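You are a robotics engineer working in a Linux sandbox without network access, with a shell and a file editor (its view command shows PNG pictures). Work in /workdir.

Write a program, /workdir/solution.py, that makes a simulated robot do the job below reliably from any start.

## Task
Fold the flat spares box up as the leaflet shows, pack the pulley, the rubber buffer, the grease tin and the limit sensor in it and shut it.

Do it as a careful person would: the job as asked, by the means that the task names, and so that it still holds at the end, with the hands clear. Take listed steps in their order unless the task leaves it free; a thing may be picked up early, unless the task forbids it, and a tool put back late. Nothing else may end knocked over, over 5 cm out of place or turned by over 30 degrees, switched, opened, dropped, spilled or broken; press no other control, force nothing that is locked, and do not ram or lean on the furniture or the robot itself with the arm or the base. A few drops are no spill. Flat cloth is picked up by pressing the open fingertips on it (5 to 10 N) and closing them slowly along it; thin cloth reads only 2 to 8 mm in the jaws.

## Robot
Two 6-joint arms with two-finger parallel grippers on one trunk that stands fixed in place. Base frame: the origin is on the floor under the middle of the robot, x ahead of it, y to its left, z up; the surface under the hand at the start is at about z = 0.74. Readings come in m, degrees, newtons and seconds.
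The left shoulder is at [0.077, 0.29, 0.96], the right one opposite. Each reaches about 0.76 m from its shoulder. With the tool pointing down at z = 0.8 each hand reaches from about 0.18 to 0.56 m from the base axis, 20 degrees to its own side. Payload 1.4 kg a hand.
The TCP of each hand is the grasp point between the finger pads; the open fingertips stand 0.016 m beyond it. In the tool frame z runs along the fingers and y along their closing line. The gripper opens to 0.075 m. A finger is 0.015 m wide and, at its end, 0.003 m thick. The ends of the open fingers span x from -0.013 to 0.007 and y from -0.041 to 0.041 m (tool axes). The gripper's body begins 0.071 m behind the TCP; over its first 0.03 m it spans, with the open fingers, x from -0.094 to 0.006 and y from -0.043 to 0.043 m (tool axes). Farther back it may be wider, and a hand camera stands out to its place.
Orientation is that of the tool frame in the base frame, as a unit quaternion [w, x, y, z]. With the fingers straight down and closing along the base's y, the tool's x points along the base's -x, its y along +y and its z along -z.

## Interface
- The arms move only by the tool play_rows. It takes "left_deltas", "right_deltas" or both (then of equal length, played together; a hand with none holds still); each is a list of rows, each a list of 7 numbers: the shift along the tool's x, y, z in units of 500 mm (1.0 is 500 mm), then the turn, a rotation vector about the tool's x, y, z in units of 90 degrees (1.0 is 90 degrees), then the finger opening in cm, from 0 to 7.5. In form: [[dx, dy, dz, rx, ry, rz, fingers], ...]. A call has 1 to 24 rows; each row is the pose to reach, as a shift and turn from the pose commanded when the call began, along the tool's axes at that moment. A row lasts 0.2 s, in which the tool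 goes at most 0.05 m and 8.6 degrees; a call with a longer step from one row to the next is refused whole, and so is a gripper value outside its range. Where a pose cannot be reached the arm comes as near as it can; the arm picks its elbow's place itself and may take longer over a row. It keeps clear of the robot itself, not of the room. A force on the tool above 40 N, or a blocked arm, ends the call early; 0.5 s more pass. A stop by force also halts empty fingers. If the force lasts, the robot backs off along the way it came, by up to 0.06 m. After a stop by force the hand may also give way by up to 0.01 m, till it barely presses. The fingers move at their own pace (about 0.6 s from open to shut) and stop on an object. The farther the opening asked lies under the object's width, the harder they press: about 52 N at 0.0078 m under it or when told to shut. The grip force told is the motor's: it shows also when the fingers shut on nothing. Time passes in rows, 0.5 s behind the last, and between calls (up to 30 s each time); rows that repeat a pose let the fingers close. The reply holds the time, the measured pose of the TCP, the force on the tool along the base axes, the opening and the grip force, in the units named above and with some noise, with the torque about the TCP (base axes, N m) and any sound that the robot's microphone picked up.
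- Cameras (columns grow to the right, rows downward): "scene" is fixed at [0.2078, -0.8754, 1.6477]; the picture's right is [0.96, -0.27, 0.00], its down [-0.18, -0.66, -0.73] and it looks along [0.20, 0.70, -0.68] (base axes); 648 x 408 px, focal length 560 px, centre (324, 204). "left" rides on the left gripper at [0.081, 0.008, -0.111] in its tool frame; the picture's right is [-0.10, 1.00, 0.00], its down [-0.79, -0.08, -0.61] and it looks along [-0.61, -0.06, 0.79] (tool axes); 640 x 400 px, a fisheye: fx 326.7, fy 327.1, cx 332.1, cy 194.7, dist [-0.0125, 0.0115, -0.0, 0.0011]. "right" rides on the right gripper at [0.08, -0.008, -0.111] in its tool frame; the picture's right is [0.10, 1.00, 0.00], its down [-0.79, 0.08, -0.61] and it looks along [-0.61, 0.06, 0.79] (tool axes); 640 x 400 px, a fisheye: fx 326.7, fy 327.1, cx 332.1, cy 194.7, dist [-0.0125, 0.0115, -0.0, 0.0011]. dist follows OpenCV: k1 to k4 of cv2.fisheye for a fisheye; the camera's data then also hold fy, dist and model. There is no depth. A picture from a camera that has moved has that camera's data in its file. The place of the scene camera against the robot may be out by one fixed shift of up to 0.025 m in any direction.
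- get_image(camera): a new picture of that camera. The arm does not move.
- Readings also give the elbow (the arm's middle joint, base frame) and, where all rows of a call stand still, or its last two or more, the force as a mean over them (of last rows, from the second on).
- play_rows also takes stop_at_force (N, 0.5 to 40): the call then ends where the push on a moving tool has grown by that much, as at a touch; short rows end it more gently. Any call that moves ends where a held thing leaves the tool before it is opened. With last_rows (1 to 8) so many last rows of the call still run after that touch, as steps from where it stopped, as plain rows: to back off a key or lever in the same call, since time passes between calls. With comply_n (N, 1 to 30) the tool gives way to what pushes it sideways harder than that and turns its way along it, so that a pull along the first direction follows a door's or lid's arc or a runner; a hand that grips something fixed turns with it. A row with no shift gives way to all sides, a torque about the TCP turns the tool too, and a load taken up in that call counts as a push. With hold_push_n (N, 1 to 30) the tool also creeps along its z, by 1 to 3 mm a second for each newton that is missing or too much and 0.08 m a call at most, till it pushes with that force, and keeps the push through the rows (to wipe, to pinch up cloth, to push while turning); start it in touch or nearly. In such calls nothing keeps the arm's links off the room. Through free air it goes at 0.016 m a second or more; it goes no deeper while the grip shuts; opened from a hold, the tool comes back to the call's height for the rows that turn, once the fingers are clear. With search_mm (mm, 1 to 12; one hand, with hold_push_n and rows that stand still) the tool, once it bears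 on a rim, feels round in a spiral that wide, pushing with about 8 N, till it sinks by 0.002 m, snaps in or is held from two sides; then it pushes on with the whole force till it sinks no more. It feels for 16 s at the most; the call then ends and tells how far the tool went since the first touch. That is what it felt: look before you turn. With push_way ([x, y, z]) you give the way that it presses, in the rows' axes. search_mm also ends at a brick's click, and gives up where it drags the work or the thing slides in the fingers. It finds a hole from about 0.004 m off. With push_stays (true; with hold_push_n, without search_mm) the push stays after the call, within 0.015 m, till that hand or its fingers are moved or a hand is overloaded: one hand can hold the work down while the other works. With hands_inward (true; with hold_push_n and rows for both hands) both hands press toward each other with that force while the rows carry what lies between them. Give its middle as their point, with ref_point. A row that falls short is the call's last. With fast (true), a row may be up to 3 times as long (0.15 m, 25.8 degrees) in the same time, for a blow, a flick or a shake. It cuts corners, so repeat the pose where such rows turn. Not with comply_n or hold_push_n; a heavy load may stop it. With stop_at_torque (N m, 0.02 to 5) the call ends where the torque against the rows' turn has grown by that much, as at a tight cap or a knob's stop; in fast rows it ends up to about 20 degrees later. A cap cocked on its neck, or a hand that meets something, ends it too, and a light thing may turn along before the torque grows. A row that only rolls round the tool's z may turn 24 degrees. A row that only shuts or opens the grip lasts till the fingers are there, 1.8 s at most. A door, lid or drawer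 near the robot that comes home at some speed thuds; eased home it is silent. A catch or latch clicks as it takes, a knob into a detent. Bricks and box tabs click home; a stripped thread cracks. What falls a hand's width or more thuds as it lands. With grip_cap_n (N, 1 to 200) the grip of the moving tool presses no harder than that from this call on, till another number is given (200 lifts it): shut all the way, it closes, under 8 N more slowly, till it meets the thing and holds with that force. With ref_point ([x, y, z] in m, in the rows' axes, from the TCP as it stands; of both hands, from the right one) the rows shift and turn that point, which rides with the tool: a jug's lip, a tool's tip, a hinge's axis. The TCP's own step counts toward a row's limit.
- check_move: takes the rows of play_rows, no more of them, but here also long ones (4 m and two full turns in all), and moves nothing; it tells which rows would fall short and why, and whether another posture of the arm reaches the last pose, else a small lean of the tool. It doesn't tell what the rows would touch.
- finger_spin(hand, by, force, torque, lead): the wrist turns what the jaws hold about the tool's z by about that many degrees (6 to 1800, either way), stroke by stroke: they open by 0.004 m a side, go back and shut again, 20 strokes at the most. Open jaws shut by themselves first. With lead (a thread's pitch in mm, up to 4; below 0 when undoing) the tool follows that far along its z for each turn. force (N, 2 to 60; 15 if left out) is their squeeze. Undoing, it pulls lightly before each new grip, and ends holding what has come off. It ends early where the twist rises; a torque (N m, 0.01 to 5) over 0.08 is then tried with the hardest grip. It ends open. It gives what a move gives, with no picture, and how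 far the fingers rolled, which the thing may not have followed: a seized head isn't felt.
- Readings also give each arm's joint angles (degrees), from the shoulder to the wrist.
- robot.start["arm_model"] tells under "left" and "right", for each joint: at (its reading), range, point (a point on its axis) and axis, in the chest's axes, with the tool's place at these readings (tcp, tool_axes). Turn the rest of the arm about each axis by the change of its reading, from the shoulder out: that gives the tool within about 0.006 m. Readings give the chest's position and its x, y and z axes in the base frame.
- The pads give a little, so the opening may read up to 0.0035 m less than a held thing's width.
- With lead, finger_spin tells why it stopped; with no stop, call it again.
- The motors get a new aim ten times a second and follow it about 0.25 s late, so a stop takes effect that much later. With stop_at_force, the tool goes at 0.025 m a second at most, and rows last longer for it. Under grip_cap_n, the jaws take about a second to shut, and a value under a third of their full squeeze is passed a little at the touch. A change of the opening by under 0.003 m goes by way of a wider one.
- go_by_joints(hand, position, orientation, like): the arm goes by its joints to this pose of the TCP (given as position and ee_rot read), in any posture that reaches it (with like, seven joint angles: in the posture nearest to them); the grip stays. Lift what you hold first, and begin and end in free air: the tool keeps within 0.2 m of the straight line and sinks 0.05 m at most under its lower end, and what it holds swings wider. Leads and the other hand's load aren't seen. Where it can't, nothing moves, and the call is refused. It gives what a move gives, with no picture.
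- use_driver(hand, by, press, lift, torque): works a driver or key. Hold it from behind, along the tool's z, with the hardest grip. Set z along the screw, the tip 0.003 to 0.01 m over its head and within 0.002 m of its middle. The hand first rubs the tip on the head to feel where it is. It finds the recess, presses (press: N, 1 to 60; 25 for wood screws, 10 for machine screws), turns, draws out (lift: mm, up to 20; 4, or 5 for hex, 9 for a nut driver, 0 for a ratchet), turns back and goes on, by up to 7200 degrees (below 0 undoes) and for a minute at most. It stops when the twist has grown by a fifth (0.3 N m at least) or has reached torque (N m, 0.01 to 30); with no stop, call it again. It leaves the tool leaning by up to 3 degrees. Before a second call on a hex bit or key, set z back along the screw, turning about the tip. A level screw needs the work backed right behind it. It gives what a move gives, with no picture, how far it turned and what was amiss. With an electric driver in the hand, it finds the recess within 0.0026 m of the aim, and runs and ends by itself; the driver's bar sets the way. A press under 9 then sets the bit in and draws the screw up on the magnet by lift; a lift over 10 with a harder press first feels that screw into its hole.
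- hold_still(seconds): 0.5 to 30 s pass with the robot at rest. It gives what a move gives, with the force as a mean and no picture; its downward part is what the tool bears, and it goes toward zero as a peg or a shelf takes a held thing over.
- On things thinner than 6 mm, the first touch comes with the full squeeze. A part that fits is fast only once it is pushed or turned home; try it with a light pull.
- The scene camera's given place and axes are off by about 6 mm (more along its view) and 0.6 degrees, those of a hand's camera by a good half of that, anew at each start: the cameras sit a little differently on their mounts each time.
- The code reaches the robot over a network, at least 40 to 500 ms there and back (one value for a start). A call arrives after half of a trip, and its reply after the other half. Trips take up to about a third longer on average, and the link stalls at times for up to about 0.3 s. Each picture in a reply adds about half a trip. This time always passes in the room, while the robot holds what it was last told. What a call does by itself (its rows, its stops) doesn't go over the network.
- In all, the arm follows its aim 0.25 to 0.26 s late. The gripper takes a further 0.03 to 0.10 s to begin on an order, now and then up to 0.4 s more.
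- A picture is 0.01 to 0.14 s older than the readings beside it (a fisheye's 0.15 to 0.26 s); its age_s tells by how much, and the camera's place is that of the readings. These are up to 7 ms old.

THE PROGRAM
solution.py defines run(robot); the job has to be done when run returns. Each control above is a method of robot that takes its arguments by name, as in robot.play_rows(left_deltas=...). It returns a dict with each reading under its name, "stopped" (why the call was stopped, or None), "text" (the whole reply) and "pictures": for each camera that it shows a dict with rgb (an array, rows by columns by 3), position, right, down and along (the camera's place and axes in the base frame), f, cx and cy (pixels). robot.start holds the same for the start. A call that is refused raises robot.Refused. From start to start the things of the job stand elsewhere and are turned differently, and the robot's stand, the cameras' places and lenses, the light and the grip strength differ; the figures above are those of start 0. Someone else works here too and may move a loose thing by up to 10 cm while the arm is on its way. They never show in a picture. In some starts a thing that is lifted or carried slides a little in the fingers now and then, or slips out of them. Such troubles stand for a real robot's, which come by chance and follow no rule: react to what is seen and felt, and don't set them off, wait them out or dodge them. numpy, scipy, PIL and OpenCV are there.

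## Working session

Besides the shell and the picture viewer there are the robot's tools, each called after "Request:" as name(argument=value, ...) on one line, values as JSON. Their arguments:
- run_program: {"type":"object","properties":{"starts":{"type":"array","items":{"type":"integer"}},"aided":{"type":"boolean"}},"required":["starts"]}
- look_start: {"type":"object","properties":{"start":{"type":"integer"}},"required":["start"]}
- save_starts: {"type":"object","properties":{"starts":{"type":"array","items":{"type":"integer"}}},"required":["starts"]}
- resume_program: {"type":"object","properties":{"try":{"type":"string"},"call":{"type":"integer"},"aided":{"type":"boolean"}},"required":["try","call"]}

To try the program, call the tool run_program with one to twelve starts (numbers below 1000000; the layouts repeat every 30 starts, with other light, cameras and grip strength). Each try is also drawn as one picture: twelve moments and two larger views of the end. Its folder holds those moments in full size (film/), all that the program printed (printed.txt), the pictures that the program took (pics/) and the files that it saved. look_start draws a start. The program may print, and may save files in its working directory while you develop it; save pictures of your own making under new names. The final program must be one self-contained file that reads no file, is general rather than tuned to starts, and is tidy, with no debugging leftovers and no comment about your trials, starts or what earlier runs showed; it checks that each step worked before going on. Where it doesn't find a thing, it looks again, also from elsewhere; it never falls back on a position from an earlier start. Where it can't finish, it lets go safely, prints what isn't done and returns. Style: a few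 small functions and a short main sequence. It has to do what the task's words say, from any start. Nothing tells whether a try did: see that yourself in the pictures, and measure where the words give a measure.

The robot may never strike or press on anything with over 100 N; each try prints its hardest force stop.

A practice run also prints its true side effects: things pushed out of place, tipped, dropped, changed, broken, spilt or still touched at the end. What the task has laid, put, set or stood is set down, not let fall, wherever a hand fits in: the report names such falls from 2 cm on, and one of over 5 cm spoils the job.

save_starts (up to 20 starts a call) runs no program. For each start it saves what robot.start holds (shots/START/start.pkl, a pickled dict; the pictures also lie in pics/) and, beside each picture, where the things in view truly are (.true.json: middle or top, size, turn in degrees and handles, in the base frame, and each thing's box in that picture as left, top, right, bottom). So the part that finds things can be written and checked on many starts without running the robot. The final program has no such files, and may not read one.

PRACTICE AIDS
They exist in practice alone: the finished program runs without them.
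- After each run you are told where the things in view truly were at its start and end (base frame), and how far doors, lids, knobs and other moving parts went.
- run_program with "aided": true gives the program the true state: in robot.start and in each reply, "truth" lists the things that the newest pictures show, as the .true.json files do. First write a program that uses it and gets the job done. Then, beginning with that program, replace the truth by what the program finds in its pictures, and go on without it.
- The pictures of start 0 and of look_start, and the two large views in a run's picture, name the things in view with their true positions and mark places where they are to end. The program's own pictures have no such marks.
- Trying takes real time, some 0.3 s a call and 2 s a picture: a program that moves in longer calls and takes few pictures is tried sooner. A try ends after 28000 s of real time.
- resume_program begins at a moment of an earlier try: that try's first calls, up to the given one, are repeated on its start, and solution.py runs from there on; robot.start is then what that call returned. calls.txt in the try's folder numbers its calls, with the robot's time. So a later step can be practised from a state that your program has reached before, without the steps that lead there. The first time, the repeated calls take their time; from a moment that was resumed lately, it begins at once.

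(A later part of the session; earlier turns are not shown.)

View /workdir/v/a.png

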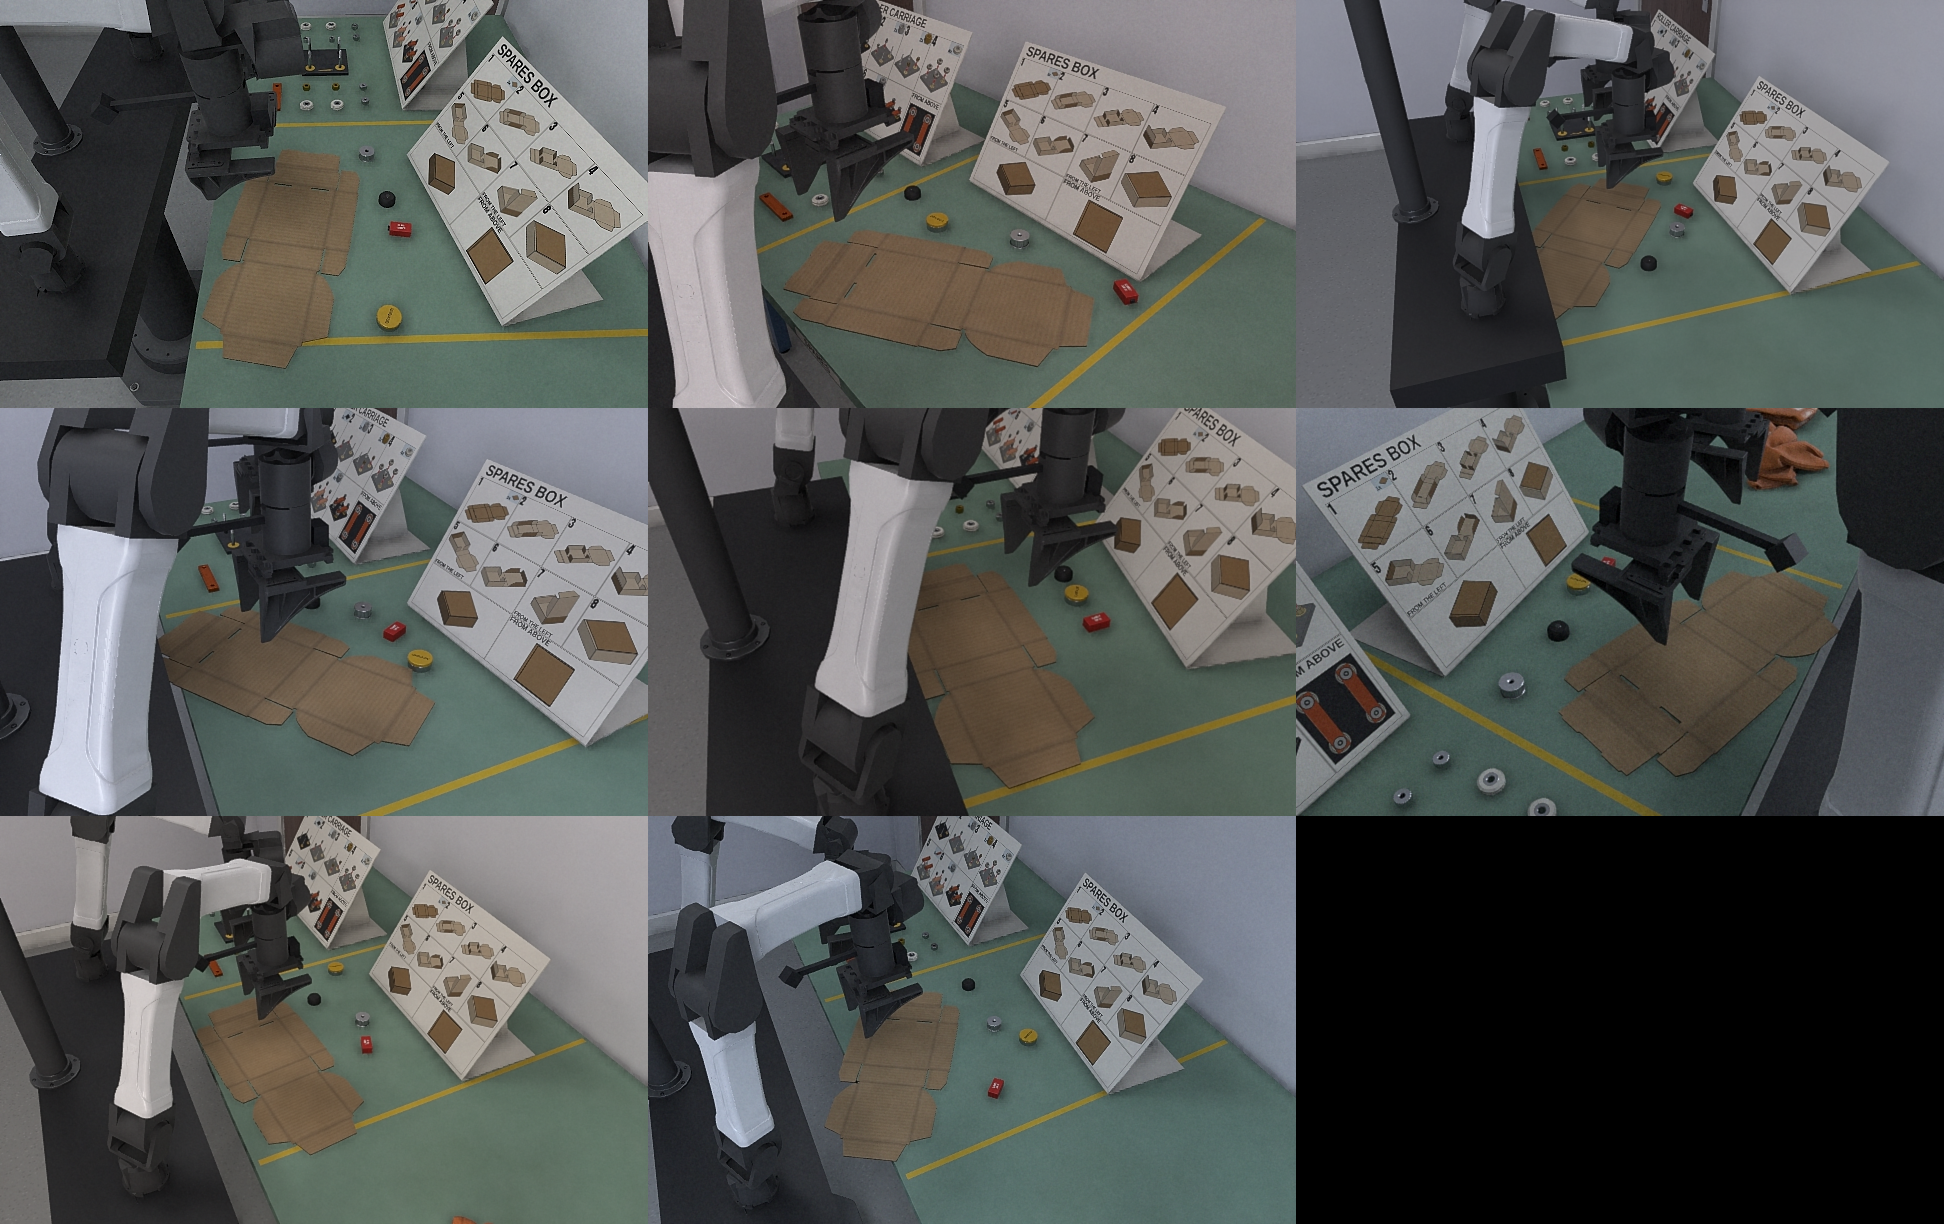

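View /workdir/v/b.png

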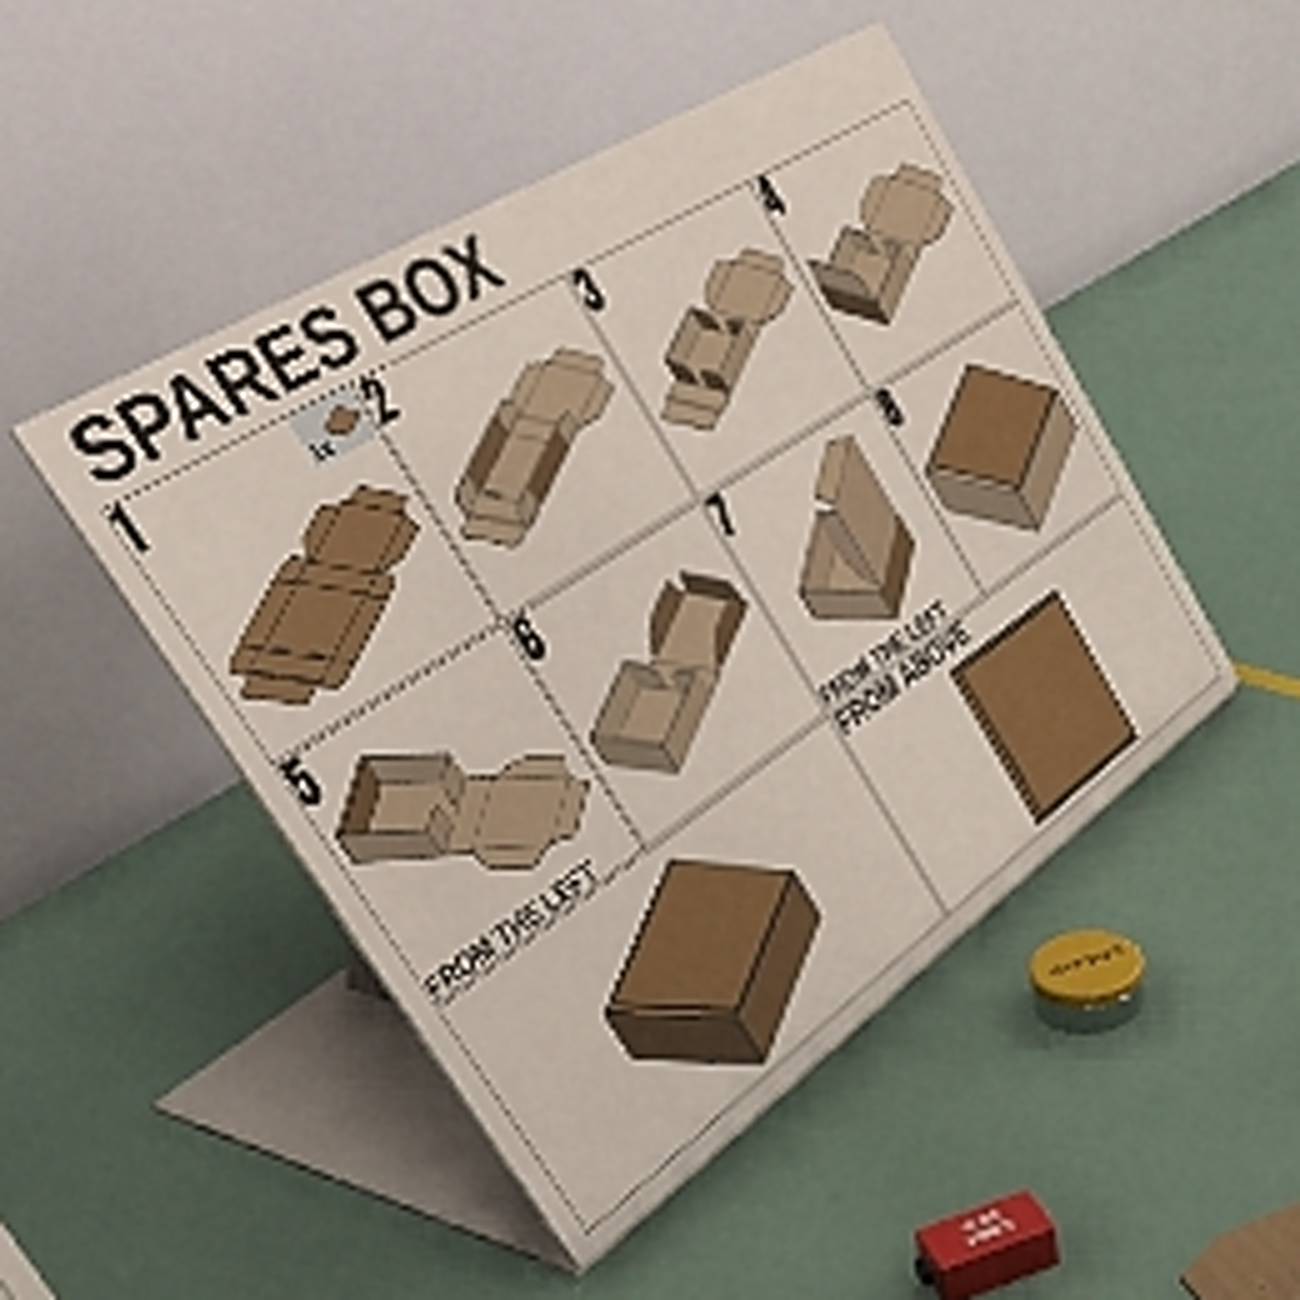

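Request:
save_starts(starts=[20,21,22,23,24,25,26,27,28,29])

```text
shots/20: start.pkl, pics/000_scene.true.json, pics/000_right.true.json, pics/000_left.true.json
shots/21: start.pkl, pics/000_scene.true.json, pics/000_right.true.json, pics/000_left.true.json
shots/22: start.pkl, pics/000_scene.true.json, pics/000_right.true.json, pics/000_left.true.json
shots/23: start.pkl, pics/000_scene.true.json, pics/000_right.true.json, pics/000_left.true.json
shots/24: start.pkl, pics/000_scene.true.json, pics/000_right.true.json, pics/000_left.true.json
shots/25: start.pkl, pics/000_scene.true.json, pics/000_right.true.json, pics/000_left.true.json
shots/26: start.pkl, pics/000_scene.true.json, pics/000_right.true.json, pics/000_left.true.json
shots/27: start.pkl, pics/000_scene.true.json, pics/000_right.true.json, pics/000_left.true.json
shots/28: start.pkl, pics/000_scene.true.json, pics/000_right.true.json, pics/000_left.true.json
shots/29: start.pkl, pics/000_scene.true.json, pics/000_right.true.json, pics/000_left.true.json
```

```bash
cd /workdir; cat > geo.py <<'E'
import json,numpy as np,collections
acc=collections.defaultdict(list)
names=set()
for i in range(30):
    th={}
    try:
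      for c in ['scene','left','right']:
        for t in json.load(open(f'shots/{i}/pics/000_{c}.true.json'))['things']: th[t['name']]=t
    except FileNotFoundError: continue
    names|=set(th)
    b=th['flat spares box']
    ax=[t for t in th.values() if 'axis' in t and 'spares' in t['name']]
    a=np.radians(b['yaw']+180)
    # refine the yaw from far parts
    R=np.array([[np.cos(a),np.sin(a)],[-np.sin(a),np.cos(a)]])
    c=np.array(b['centre'][:2])
    if i>=20: print(i,b['centre'],round(np.degrees(a)+180)%360-180,[(n[:6],th[n]['centre'][:2]) if n in th else None for n in ['pulley','rubber buffer','grease tin','limit sensor']])
    for t in ax:
        acc[t['name']].append(np.r_[R@(np.array(t['centre'][:2])-c),R@(np.array(t['pivot'][:2])-c),t['pivot'][2],R@np.array(t['axis'][:2]),R@(np.array(t['handles'][0][:2])-c) if 'handles' in t else [0,0],t['shut_open']])
    if 'flat spares box inside' in th: acc['inside'].append(R@(np.array(th['flat spares box inside']['top'][:2])-c))
np.set_printoptions(precision=4,suppress=True,linewidth=200)
for k,v in sorted(acc.items()): print(k[15:].ljust(20),len(v),np.mean(v,0))
print(names)
E
python3 geo.py
```

```text
20 [0.406, 0.11, 0.741] -16 [('pulley', [0.555, 0.285]), ('rubber', [0.641, -0.052]), ('grease', [0.572, -0.051]), ('limit ', [0.587, 0.051])]
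21 [0.361, 0.042, 0.741] 2 [('pulley', [0.494, 0.211]), ('rubber', [0.556, 0.2]), ('grease', [0.523, 0.128]), ('limit ', [0.587, -0.021])]
22 [0.344, 0.098, 0.741] -27 [('pulley', [0.419, 0.361]), ('rubber', [0.569, 0.288]), ('grease', [0.569, -0.044]), ('limit ', [0.589, 0.061])]
23 [0.425, -0.077, 0.741] -15 [('pulley', [0.617, -0.205]), ('rubber', [0.58, 0.087]), ('grease', [0.623, -0.07]), ('limit ', [0.65, -0.149])]
24 [0.343, 0.043, 0.741] -19 [('pulley', [0.517, 0.027]), ('rubber', [0.402, 0.261]), ('grease', [0.438, -0.169]), ('limit ', [0.526, -0.084])]
25 [0.355, -0.011, 0.741] -7 [('pulley', [0.551, 0.063]), ('rubber', [0.5, -0.039]), ('grease', [0.505, -0.13]), ('limit ', [0.521, -0.237])]
26 [0.351, 0.028, 0.741] -10 [('pulley', [0.55, 0.185]), ('rubber', [0.567, -0.119]), ('grease', [0.558, 0.03]), ('limit ', [0.595, 0.126])]
27 [0.29, 0.02, 0.741] -15 [('pulley', [0.527, 0.132]), ('rubber', [0.486, -0.161]), ('grease', [0.462, -0.027]), ('limit ', [0.513, 0.054])]
28 [0.373, -0.108, 0.741] -18 [('pulley', [0.495, 0.217]), ('rubber', [0.547, -0.233]), ('grease', [0.581, -0.115]), ('limit ', [0.476, -0.262])]
29 [0.377, 0.002, 0.741] -21 [('pulley', [0.576, 0.082]), ('rubber', [0.581, 0.213]), ('grease', [0.579, 0.016]), ('limit ', [0.512, -0.14])]
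 back wall           25 [ 0.0002 -0.1002  0.0002 -0.0766  0.741  -0.9995 -0.0013  0.      0.     90.      0.    ]
 front wall          24 [-0.0001  0.1003 -0.      0.0765  0.741   0.9993  0.0014  0.      0.     90.      0.    ]
 inner wall          20 [-0.      0.1538  0.      0.1305  0.741   0.9989 -0.0001  0.      0.1687 90.      0.    ]
 left back ear       14 [ 0.0951 -0.0996  0.0958 -0.073   0.741  -0.9993 -0.0001  0.0856 -0.1196 90.      0.    ]
 left front ear      12 [ 0.0948  0.1025  0.0955  0.0732  0.741   0.9992  0.0019  0.0851  0.1252 90.      0.    ]
 left lid wing       15 [ 0.0854 -0.1982  0.0674 -0.1952  0.741   0.001  -0.9991  0.0984 -0.2087 90.      0.    ]
 left side           11 [ 0.0951  0.0002  0.0714  0.0003  0.741   0.0027 -0.9987  0.      0.     90.      0.    ]
 lid                 22 [ 0.0004 -0.1952  0.0003 -0.1236  0.741  -0.9999 -0.0007  0.      0.     90.      0.    ]
 lid flap            13 [ 0.0002 -0.2857  0.0002 -0.2666  0.741  -1.0003 -0.0006  0.0002 -0.2978 90.      0.    ]
 right back ear      23 [-0.0947 -0.0998 -0.0955 -0.0734  0.741  -0.9998 -0.0023 -0.0906 -0.1198 90.      0.    ]
 right front ear     22 [-0.0951  0.1023 -0.0958  0.0732  0.741   0.9991  0.001  -0.0909  0.1252 90.      0.    ]
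 right lid wing      19 [-0.0843 -0.1984 -0.0665 -0.1954  0.741  -0.002   1.0002 -0.0975 -0.2091 90.      0.    ]
 right side          22 [-0.0952 -0.0002 -0.0715 -0.0002  0.741  -0.0022  0.9993  0.      0.     90.      0.    ]
 wall top            24 [-0.0002  0.1272 -0.0002  0.1236  0.741   0.9992  0.0006  0.      0.     90.      0.    ]
                     30 [ 0.0001 -0.0016]
{'limit sensor', 'brass spacer', 'black carriage plate', 'flat spares box left front ear', 'flat spares box lid', 'flat spares box left lid wing', 'flat spares box right lid wing', 'flat spares box wall top', 'flat spares box back wall', 'flat spares box right back ear', 'flat spares box right front ear', 'flat spares box inner wall', 'pulley', 'flat spares box lid flap', 'flat spares box inside', 'flat spares box left side', 'white guide roller', 'flat spares box front wall', 'flat spares box', 'orange t-shirt', 'grease tin', 'flat spares box right side', 'flat spares box left back ear', 'orange bridge bar', 'rubber buffer', 'round spacer'}
```

```bash
cd /workdir; cat > util.py <<'E'
import json,pickle,numpy as np,cv2
def load(i):
    d=pickle.load(open(f'shots/{i}/start.pkl','rb'))
    th={}
    for c in ['scene','left','right']:
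        for t in json.load(open(f'shots/{i}/pics/000_{c}.true.json'))['things']: th[t['name']]=t
    return d,th
def project(cam,P):
    P=np.asarray(P,float)
    d=P-np.asarray(cam['position'])
    x=d@np.asarray(cam['right']);y=d@np.asarray(cam['down']);z=d@np.asarray(cam['along'])
    if cam.get('model')=='fisheye':
        r=np.hypot(x,y)+1e-12; th=np.arctan2(r,z); k=cam['dist']
        td=th*(1+k[0]*th**2+k[1]*th**4+k[2]*th**6+k[3]*th**8)
        return np.stack([cam['cx']+cam['f']*td*x/r,cam['cy']+cam['fy']*td*y/r],-1)
    return np.stack([cam['cx']+cam['f']*x/z,cam['cy']+cam['f']*y/z],-1)
def ortho(cam,c,a,xr,yr,res,z=0.743):
    xs=np.arange(xr[1],xr[0],-res); ys=np.arange(yr[1],yr[0],-res)
    X,Y=np.meshgrid(xs,ys,indexing='ij')
    P=np.stack([c[0]+np.cos(a)*X-np.sin(a)*Y,c[1]+np.sin(a)*X+np.cos(a)*Y,X*0+z],-1)
    uv=project(cam,P).astype(np.float32)
    return cv2.remap(cam['rgb'],uv[...,0],uv[...,1],cv2.INTER_CUBIC)
E
python3 -c "
from util import *
out=[]
for i in [6,13]:
    d,th=load(i);b=th['flat spares box']
    im=ortho(d['pictures']['scene'],b['centre'],np.radians(b['yaw']+180),(-.15,.15),(-.33,.22),0.0003)
    out.append(im)
cv2.imwrite('v/a.png',np.vstack(out)[...,::-1])
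"
```

```text
(no output)
```

View /workdir/v/a.png

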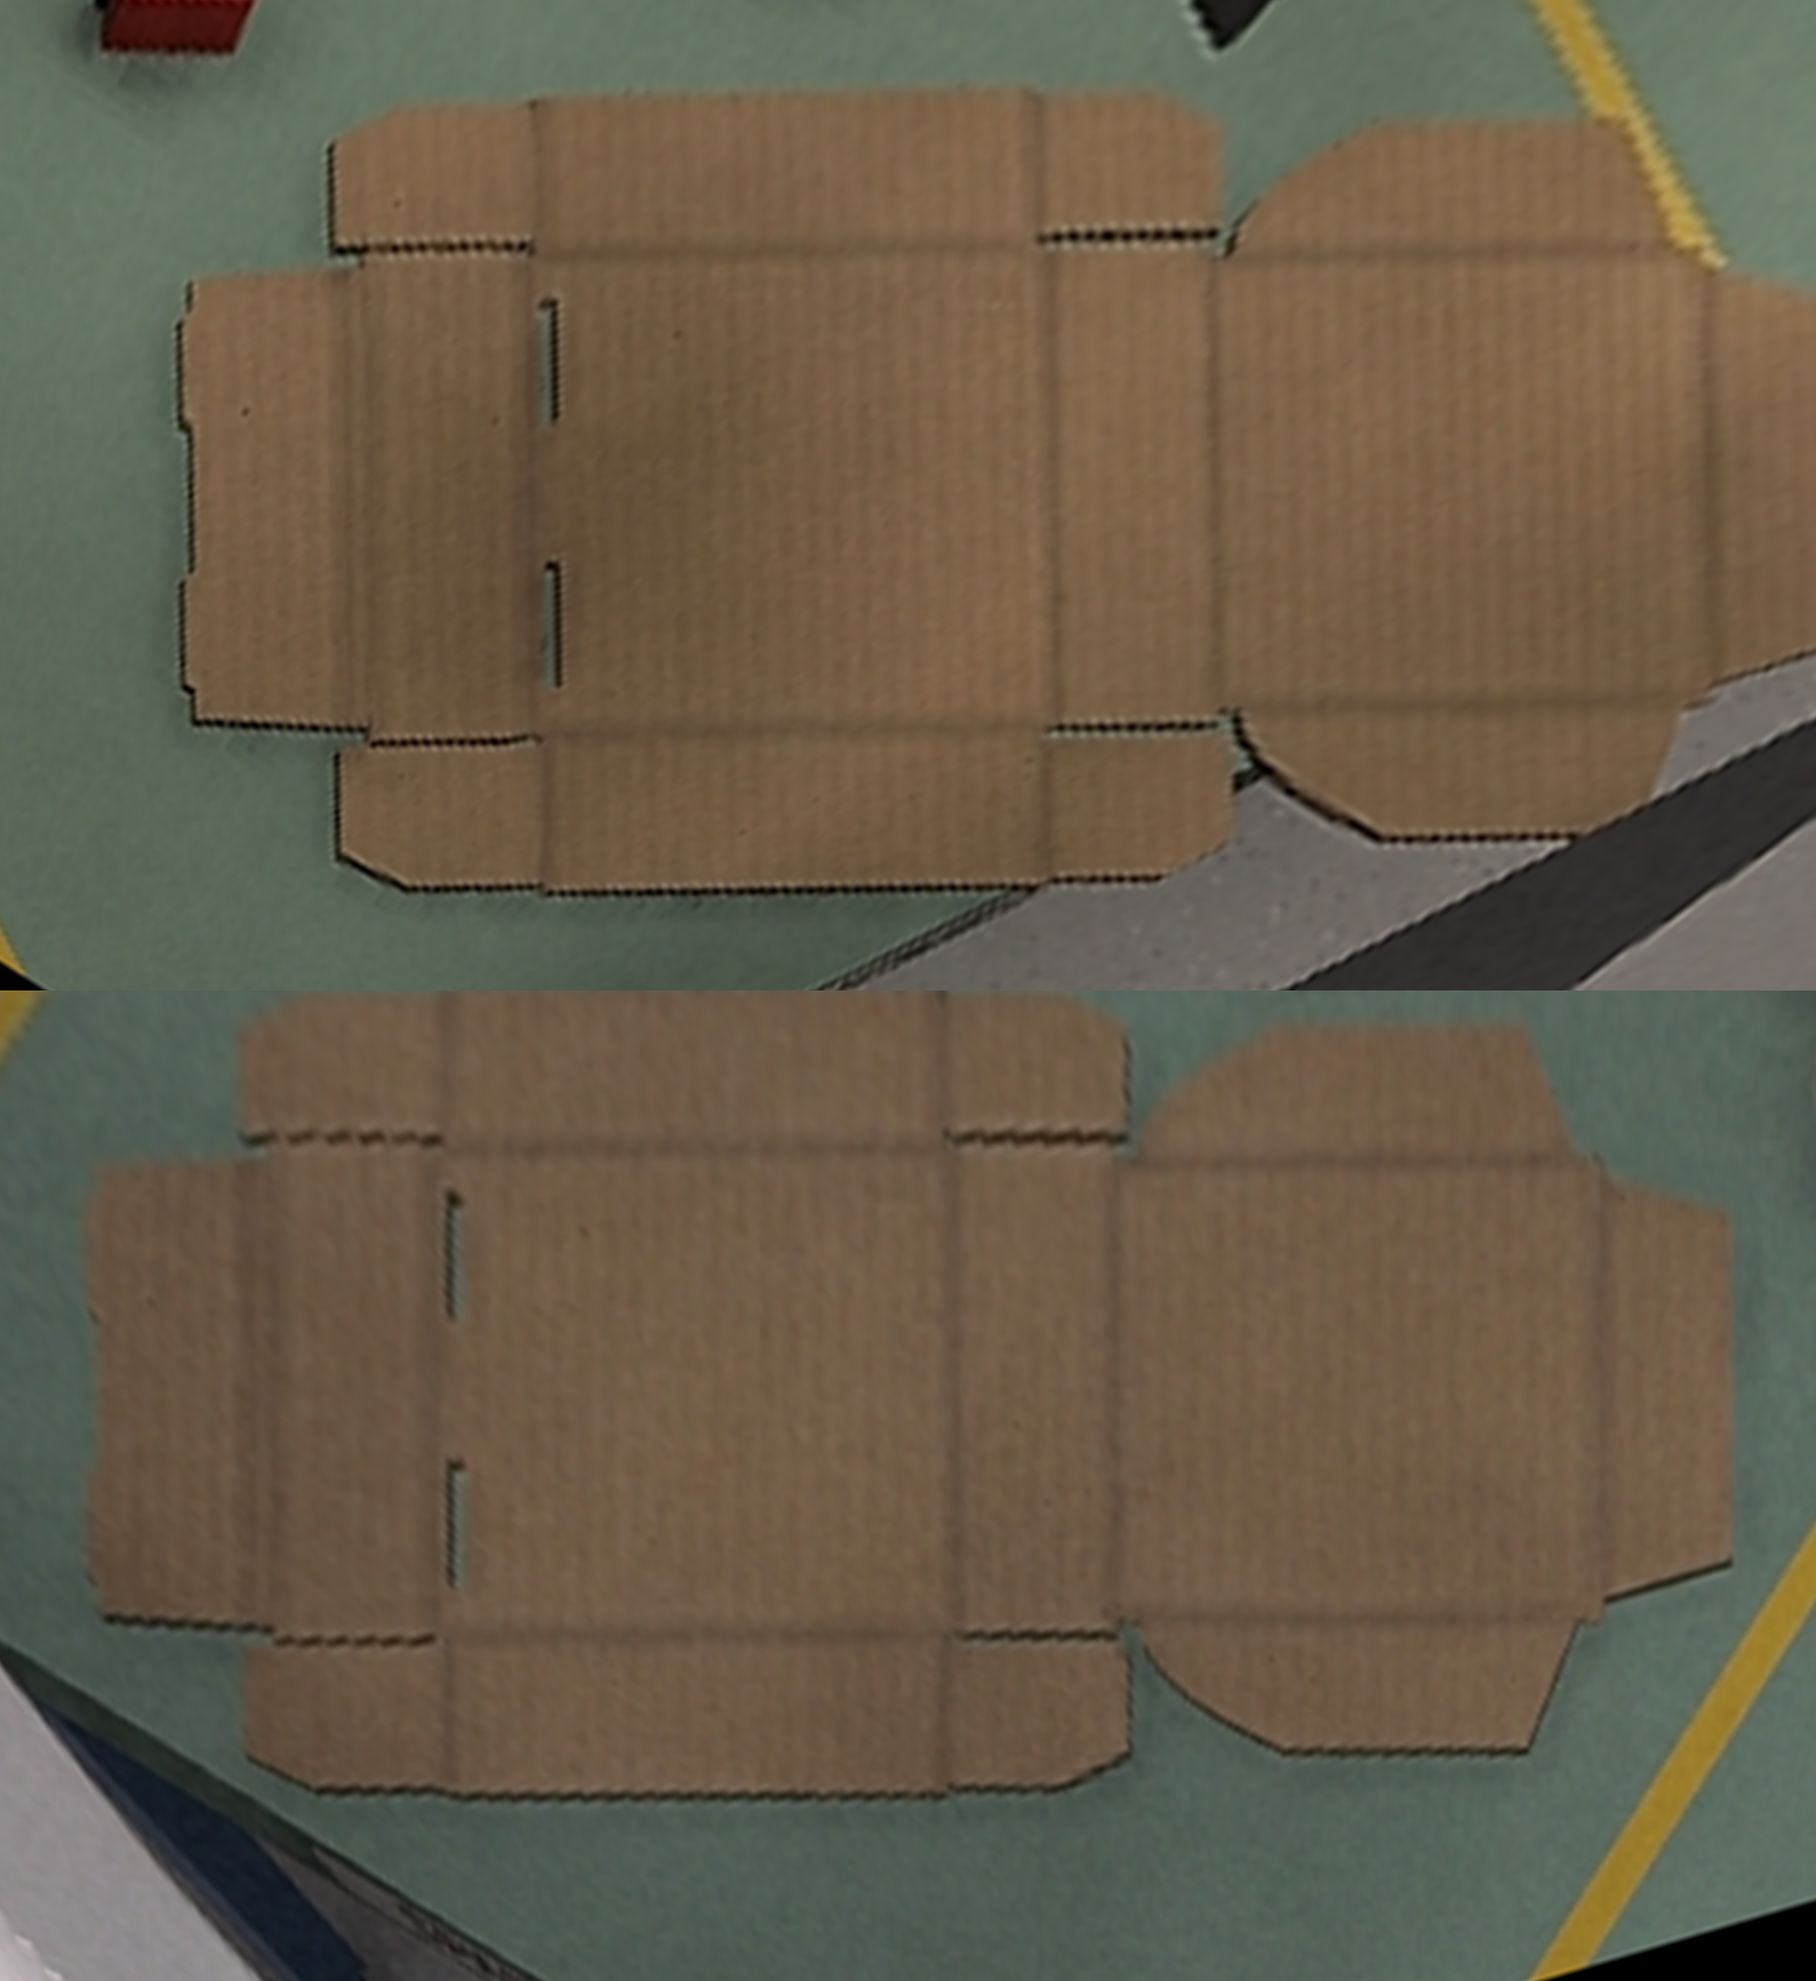

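```bash
cd /workdir; cat > solution.py <<'E'
import numpy as np, time, os
def run(robot):
    print(os.getcwd(), os.listdir('.'))
    print([k for k in robot.start], [m for m in dir(robot) if not m.startswith('_')])
    t=time.time()
    r=robot.play_rows(left_deltas=[[0,0,0.04*i,0,0,0,7.5] for i in range(1,5)])
    print(time.time()-t); print(r['text']); print(list(r), list(r['pictures']))
    t=time.time()
    r=robot.play_rows(left_deltas=[[0,0,0,0,0,0,0]]*3,right_deltas=[[0,0,0,0,0,0,0]]*3)
    print(time.time()-t); print(r['text']); print(list(r), list(r['pictures']))
    t=time.time()
    r=robot.get_image(camera='left')
    print(time.time()-t); print(r['text']); print(list(r), list(r['pictures']))
    r=robot.get_image(camera='right')
    r=robot.get_image(camera='scene')
    print(r.get('truth'))
    r=robot.check_move(left_deltas=[[0,0,0.2,0,0,0,0],[0,0,0.2,0,1,0,0]])
    print(r['text'],list(r))
    r=robot.hold_still(seconds=1)
    print(r['text'],list(r))
E
```

```text
(no output)
```

Request:
run_program(starts=[0], aided=true)

```text
start 0: the program ran to its end; ended at 6 s after 7 calls; force stops 0; side effects: none; picture: runs/003_start0/film.png
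truly, at the start (base frame, m): flat spares box middle [0.3, 0.023, 0.741], turned -171.0 degrees; pulley middle [0.557, 0.098, 0.749], turned -125.0 degrees; flat spares box inside top [0.3, 0.021, 0.743], turned -171.0 degrees; rubber buffer middle [0.478, -0.052, 0.749], turned 93.0 degrees; grease tin middle [0.465, 0.067, 0.749], turned 170.0 degrees; limit sensor middle [0.547, 0.019, 0.748], turned -104.0 degrees; flat spares box lid middle [0.331, -0.17, 0.741], turned to 0.0 degrees (shut 90.0, open 0.0); flat spares box back wall middle [0.316, -0.076, 0.741], turned to -0.0 degrees (shut 90.0, open 0.0); flat spares box right lid wing middle [0.248, -0.187, 0.741], turned to 0.0 degrees (shut 90.0, open 0.0); flat spares box front wall middle [0.283, 0.122, 0.741], turned to -0.0 degrees (shut 90.0, open 0.0); flat spares box wall top middle [0.279, 0.148, 0.741], turned to -0.0 degrees (shut 90.0, open 0.0); flat spares box inner wall middle [0.275, 0.175, 0.741], turned to 0.0 degrees (shut 90.0, open 0.0); flat spares box right back ear middle [0.222, -0.091, 0.741], turned to 0.0 degrees (shut 90.0, open 0.0); flat spares box left front ear middle [0.377, 0.139, 0.741], turned to -0.0 degrees (shut 90.0, open 0.0); flat spares box left lid wing middle [0.416, -0.159, 0.741], turned to 0.0 degrees (shut 90.0, open 0.0); flat spares box left back ear middle [0.41, -0.06, 0.741], turned to 0.0 degrees (shut 90.0, open 0.0)
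truly, at the end (base frame, m): flat spares box middle [0.3, 0.023, 0.741], turned -171.0 degrees; pulley middle [0.557, 0.098, 0.749], turned -125.0 degrees; flat spares box inside top [0.3, 0.021, 0.743], turned -171.0 degrees; rubber buffer middle [0.478, -0.052, 0.749], turned 93.0 degrees; grease tin middle [0.465, 0.067, 0.749], turned 170.0 degrees; limit sensor middle [0.547, 0.019, 0.748], turned -104.0 degrees; flat spares box front wall middle [0.283, 0.122, 0.741], turned to -0.0 degrees (shut 90.0, open 0.0); flat spares box wall top middle [0.279, 0.148, 0.741], turned to -0.0 degrees (shut 90.0, open 0.0); flat spares box inner wall middle [0.275, 0.175, 0.741], turned to 0.0 degrees (shut 90.0, open 0.0); flat spares box left front ear middle [0.377, 0.139, 0.741], turned to -0.0 degrees (shut 90.0, open 0.0); flat spares box right front ear middle [0.189, 0.108, 0.741], turned to -0.0 degrees (shut 90.0, open 0.0); flat spares box left side middle [0.394, 0.038, 0.741], turned to -0.0 degrees (shut 90.0, open 0.0); white guide roller middle [0.325, 0.29, 0.746], turned -90.0 degrees; flat spares box right side middle [0.206, 0.007, 0.741], turned to -0.0 degrees (shut 90.0, open 0.0); flat spares box lid middle [0.331, -0.17, 0.741], turned to 0.0 degrees (shut 90.0, open 0.0); white guide roller middle [0.4, 0.29, 0.746], turned -90.0 degrees
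truly, parts that move: flat spares box lid turns from 90 (shut) to 0 (open) degrees: 0 at the start, 0 to 0 on the way, 0 at the end; flat spares box back wall turns from 90 (shut) to 0 (open) degrees: -0 at the start, -0 to -0 on the way, -0 at the end; flat spares box right lid wing turns from 90 (shut) to 0 (open) degrees: 0 at the start, 0 to 0 on the way, 0 at the end; flat spares box front wall turns from 90 (shut) to 0 (open) degrees: -0 at the start, -0 to -0 on the way, -0 at the end; flat spares box wall top turns from 90 (shut) to 0 (open) degrees: -0 at the start, -0 to -0 on the way, -0 at the end; flat spares box inner wall turns from 90 (shut) to 0 (open) degrees: 0 at the start, 0 to 0 on the way, 0 at the end; flat spares box right back ear turns from 90 (shut) to 0 (open) degrees: 0 at the start, 0 to 0 on the way, 0 at the end; flat spares box left front ear turns from 90 (shut) to 0 (open) degrees: -0 at the start, -0 to -0 on the way, -0 at the end
 0.0]}, {'name': 'flat spares box right front ear', 'centre': [0.189, 0.108, 0.741], 'handles': [[0.19, 0.132, 0.741]], 'moves': 'turns', 'axis': [0.99, 0.16, 0.0], 'pivot': [0.193, 0.079, 0.741], 'now': -0.0, 'shut_open': [90.0, 0.0]}, {'name': 'flat spares box left side', 'centre': [0.394, 0.038, 0.741], 'moves': 'turns', 'axis': [0.16, -0.99, 0.0], 'pivot': [0.37, 0.034, 0.741], 'now': -0.0, 'shut_open': [90.0, 0.0]}, {'name': 'white guide roller', 'centre': [0.325, 0.29, 0.746], 'size': [0.032, 0.032, 0.012], 'yaw': -90.0, 'tilt': 0, 'foot_top_z': [0.74, 0.752]}, {'name': 'flat spares box right side', 'centre': [0.206, 0.007, 0.741], 'moves': 'turns', 'axis': [-0.16, 0.99, 0.0], 'pivot': [0.229, 0.011, 0.741], 'now': -0.0, 'shut_open': [90.0, 0.0]}, {'name': 'flat spares box lid', 'centre': [0.331, -0.17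, 0.741], 'moves': 'turns', 'axis': [-0.99, -0.16, 0.0], 'pivot': [0.32, -0.099, 0.741], 'now': 0.0, 'shut_open': [90.0, 0.0]}, {'name': 'white guide roller', 'centre': [0.4, 0.29, 0.746], 'size': [0.032, 0.032, 0.012], 'yaw': -90.0, 'tilt': 0, 'foot_top_z': [0.74, 0.752]}]
left hand would fall short: row 2 (row 2: joint 4 at its end (1 is at the shoulder); short by 0.001 m and 47.0 degrees; no clear posture reaches the last pose from here) ['stopped', 'text', 'left hand would fall short', 'truth', 'pictures']
t: 6.0
left_position: [0.3049, 0.1351, 0.9135]
left_ee_rot: [-0.001, 0.004, 1.0, -0.005]
left_force: [-4.3, 1.2, -0.3]
left_mean force: [-3.49, 1.36, 0.19]
left_ft_torque: [0.01, 0.03, -0.02]
left_grip_width: 0.0
left_grip_force: 39.8
left_joint angles: [29.5, 14.7, 0.0, 103.2, 61.9, 89.5, 29.0]
left_elbow: [0.136, 0.2569, 1.2151]
right_position: [0.3063, -0.1375, 0.9803]
right_ee_rot: [0.004, -0.005, 1.0, 0.0]
right_force: [-0.5, -1.5, 0.0]
right_mean force: [-0.4, -0.19, -0.19]
right_ft_torque: [0.02, 0.01, 0.01]
right_grip_width: 0.0
right_grip_force: 40.0
right_joint angles: [29.4, 12.9, 0.0, 90.1, 76.6, 90.2, 28.9]
right_elbow: [0.1289, -0.261, 1.217]
chest position: [-0.0001, 0.0, 0.96]
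chest axes: [[1.0, 0.0, 0.0], [0.0, 1.0, 0.0], [0.0, 0.0, 1.0]] ['stopped', 'text', 't', 'left_position', 'left_ee_rot', 'left_force', 'left_mean force', 'left_ft_torque', 'left_grip_width', 'left_grip_force', 'left_joint angles', 'left_elbow', 'right_position', 'right_ee_rot', 'right_force', 'right_mean force', 'right_ft_torque', 'right_grip_width', 'right_grip_force', 'right_joint angles', 'right_elbow', 'chest position', 'chest axes', 'truth', 'pictures']
```

```bash
cd /workdir; ls -R runs/003_start0; cut -c1-400 runs/003_start0/printed.txt | grep -v -E "^(chest|.*elbow|.*torque)" | head -70; cat runs/003_start0/calls.txt | cut -c1-200
```

```text
runs/003_start0:
calls.txt
film
film.png
pics
printed.txt
solution.py

runs/003_start0/film:
00_0s.png
01_0s.png
02_0s.png
03_4s.png
04_4s.png
05_4s.png
06_4s.png
07_4s.png
08_4s.png
09_6s.png
10_6s.png
11_6s.png

runs/003_start0/pics:
000_left.json
000_left.png
000_right.json
000_right.png
000_scene.json
000_scene.png
003_left.json
003_left.png
004_right.json
004_right.png
005_scene.json
005_scene.png
/workdir/runs/003_start0 ['.link', 'solution.py', 'printed.txt', 'pics']
1.4492337703704834
t: 1.4
left_position: [0.3018, 0.1365, 0.9147]
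left_ee_rot: [-0.005, 0.004, 1.0, -0.003]
left_force: [-0.7, 0.1, 2.5]
left_grip_width: 0.0749
left_grip_force: 0.0
left_joint angles: [29.6, 14.5, 0.0, 103.2, 62.6, 89.5, 29.1]
right_position: [0.3063, -0.1375, 0.9803]
right_ee_rot: [0.004, -0.005, 1.0, 0.0]
right_force: [-1.3, -0.1, -0.7]
right_grip_width: 0.0749
right_grip_force: 0.0
right_joint angles: [29.4, 12.9, 0.0, 90.1, 76.6, 90.2, 28.9]
left joints allow a turn about the tool's z of: [150.0, -90.0]
1.6657161712646484
t: 3.2
left_position: [0.3048, 0.1351, 0.9135]
left_ee_rot: [-0.001, 0.004, 1.0, -0.005]
left_force: [-3.6, 1.0, 0.1]
left_mean force: [-2.32, 0.93, 1.42]
left_grip_width: 0.0
left_grip_force: 40.1
left_joint angles: [29.5, 14.7, 0.0, 103.2, 61.9, 89.5, 29.0]
right_position: [0.3063, -0.1375, 0.9803]
right_ee_rot: [0.004, -0.005, 1.0, 0.0]
right_force: [-0.4, -0.2, -0.6]
right_mean force: [-0.57, -0.13, -0.36]
right_grip_width: 0.0
right_grip_force: 39.8
right_joint angles: [29.4, 12.9, 0.0, 90.1, 76.6, 90.2, 28.9]
left joints allow a turn about the tool's z of: [150.0, -90.0]
right joints allow a turn about the tool's z of: [90.0, -150.0]
1.7099812030792236
taken
['stopped', 'text', 'taken', 'truth', 'pictures'] ['left']
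[{'name': 'flat spares box', 'centre': [0.3, 0.023, 0.741], 'size': [0.143, 0.153, 0.003], 'yaw': -171.0, 'tilt': 0, 'foot_top_z': [0.74, 0.743]}, {'name': 'pulley', 'centre': [0.557, 0.098, 0.749], 'size': [0.034, 0.034, 0.018], 'yaw': -125.0, 'tilt': 0, 'foot_top_z': [0.74, 0.758]}, {'name': 'flat spares box inside', 'top': [0.3, 0.021, 0.743], 'size': [0.116, 0.116], 'yaw': -171.0}, {'name': 'r
left hand would fall short: row 2 (row 2: joint 4 at its end (1 is at the shoulder); short by 0.001 m and 47.0 degrees; no clear posture reaches the last pose from here) ['stopped', 'text', 'left hand would fall short', 'truth', 'pictures']
t: 6.0
left_position: [0.3049, 0.1351, 0.9135]
left_ee_rot: [-0.001, 0.004, 1.0, -0.005]
left_force: [-4.3, 1.2, -0.3]
left_mean force: [-3.49, 1.36, 0.19]
left_grip_width: 0.0
left_grip_force: 39.8
left_joint angles: [29.5, 14.7, 0.0, 103.2, 61.9, 89.5, 29.0]
right_position: [0.3063, -0.1375, 0.9803]
right_ee_rot: [0.004, -0.005, 1.0, 0.0]
right_force: [-0.5, -1.5, 0.0]
right_mean force: [-0.4, -0.19, -0.19]
right_grip_width: 0.0
right_grip_force: 40.0
right_joint angles: [29.4, 12.9, 0.0, 90.1, 76.6, 90.2, 28.9]
1 1.4 s play_rows
2 3.2 s play_rows
3 3.4 s get_image
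4 3.7 s get_image
5 4.0 s get_image
6 4.3 s check_move
7 6.0 s hold_still
```

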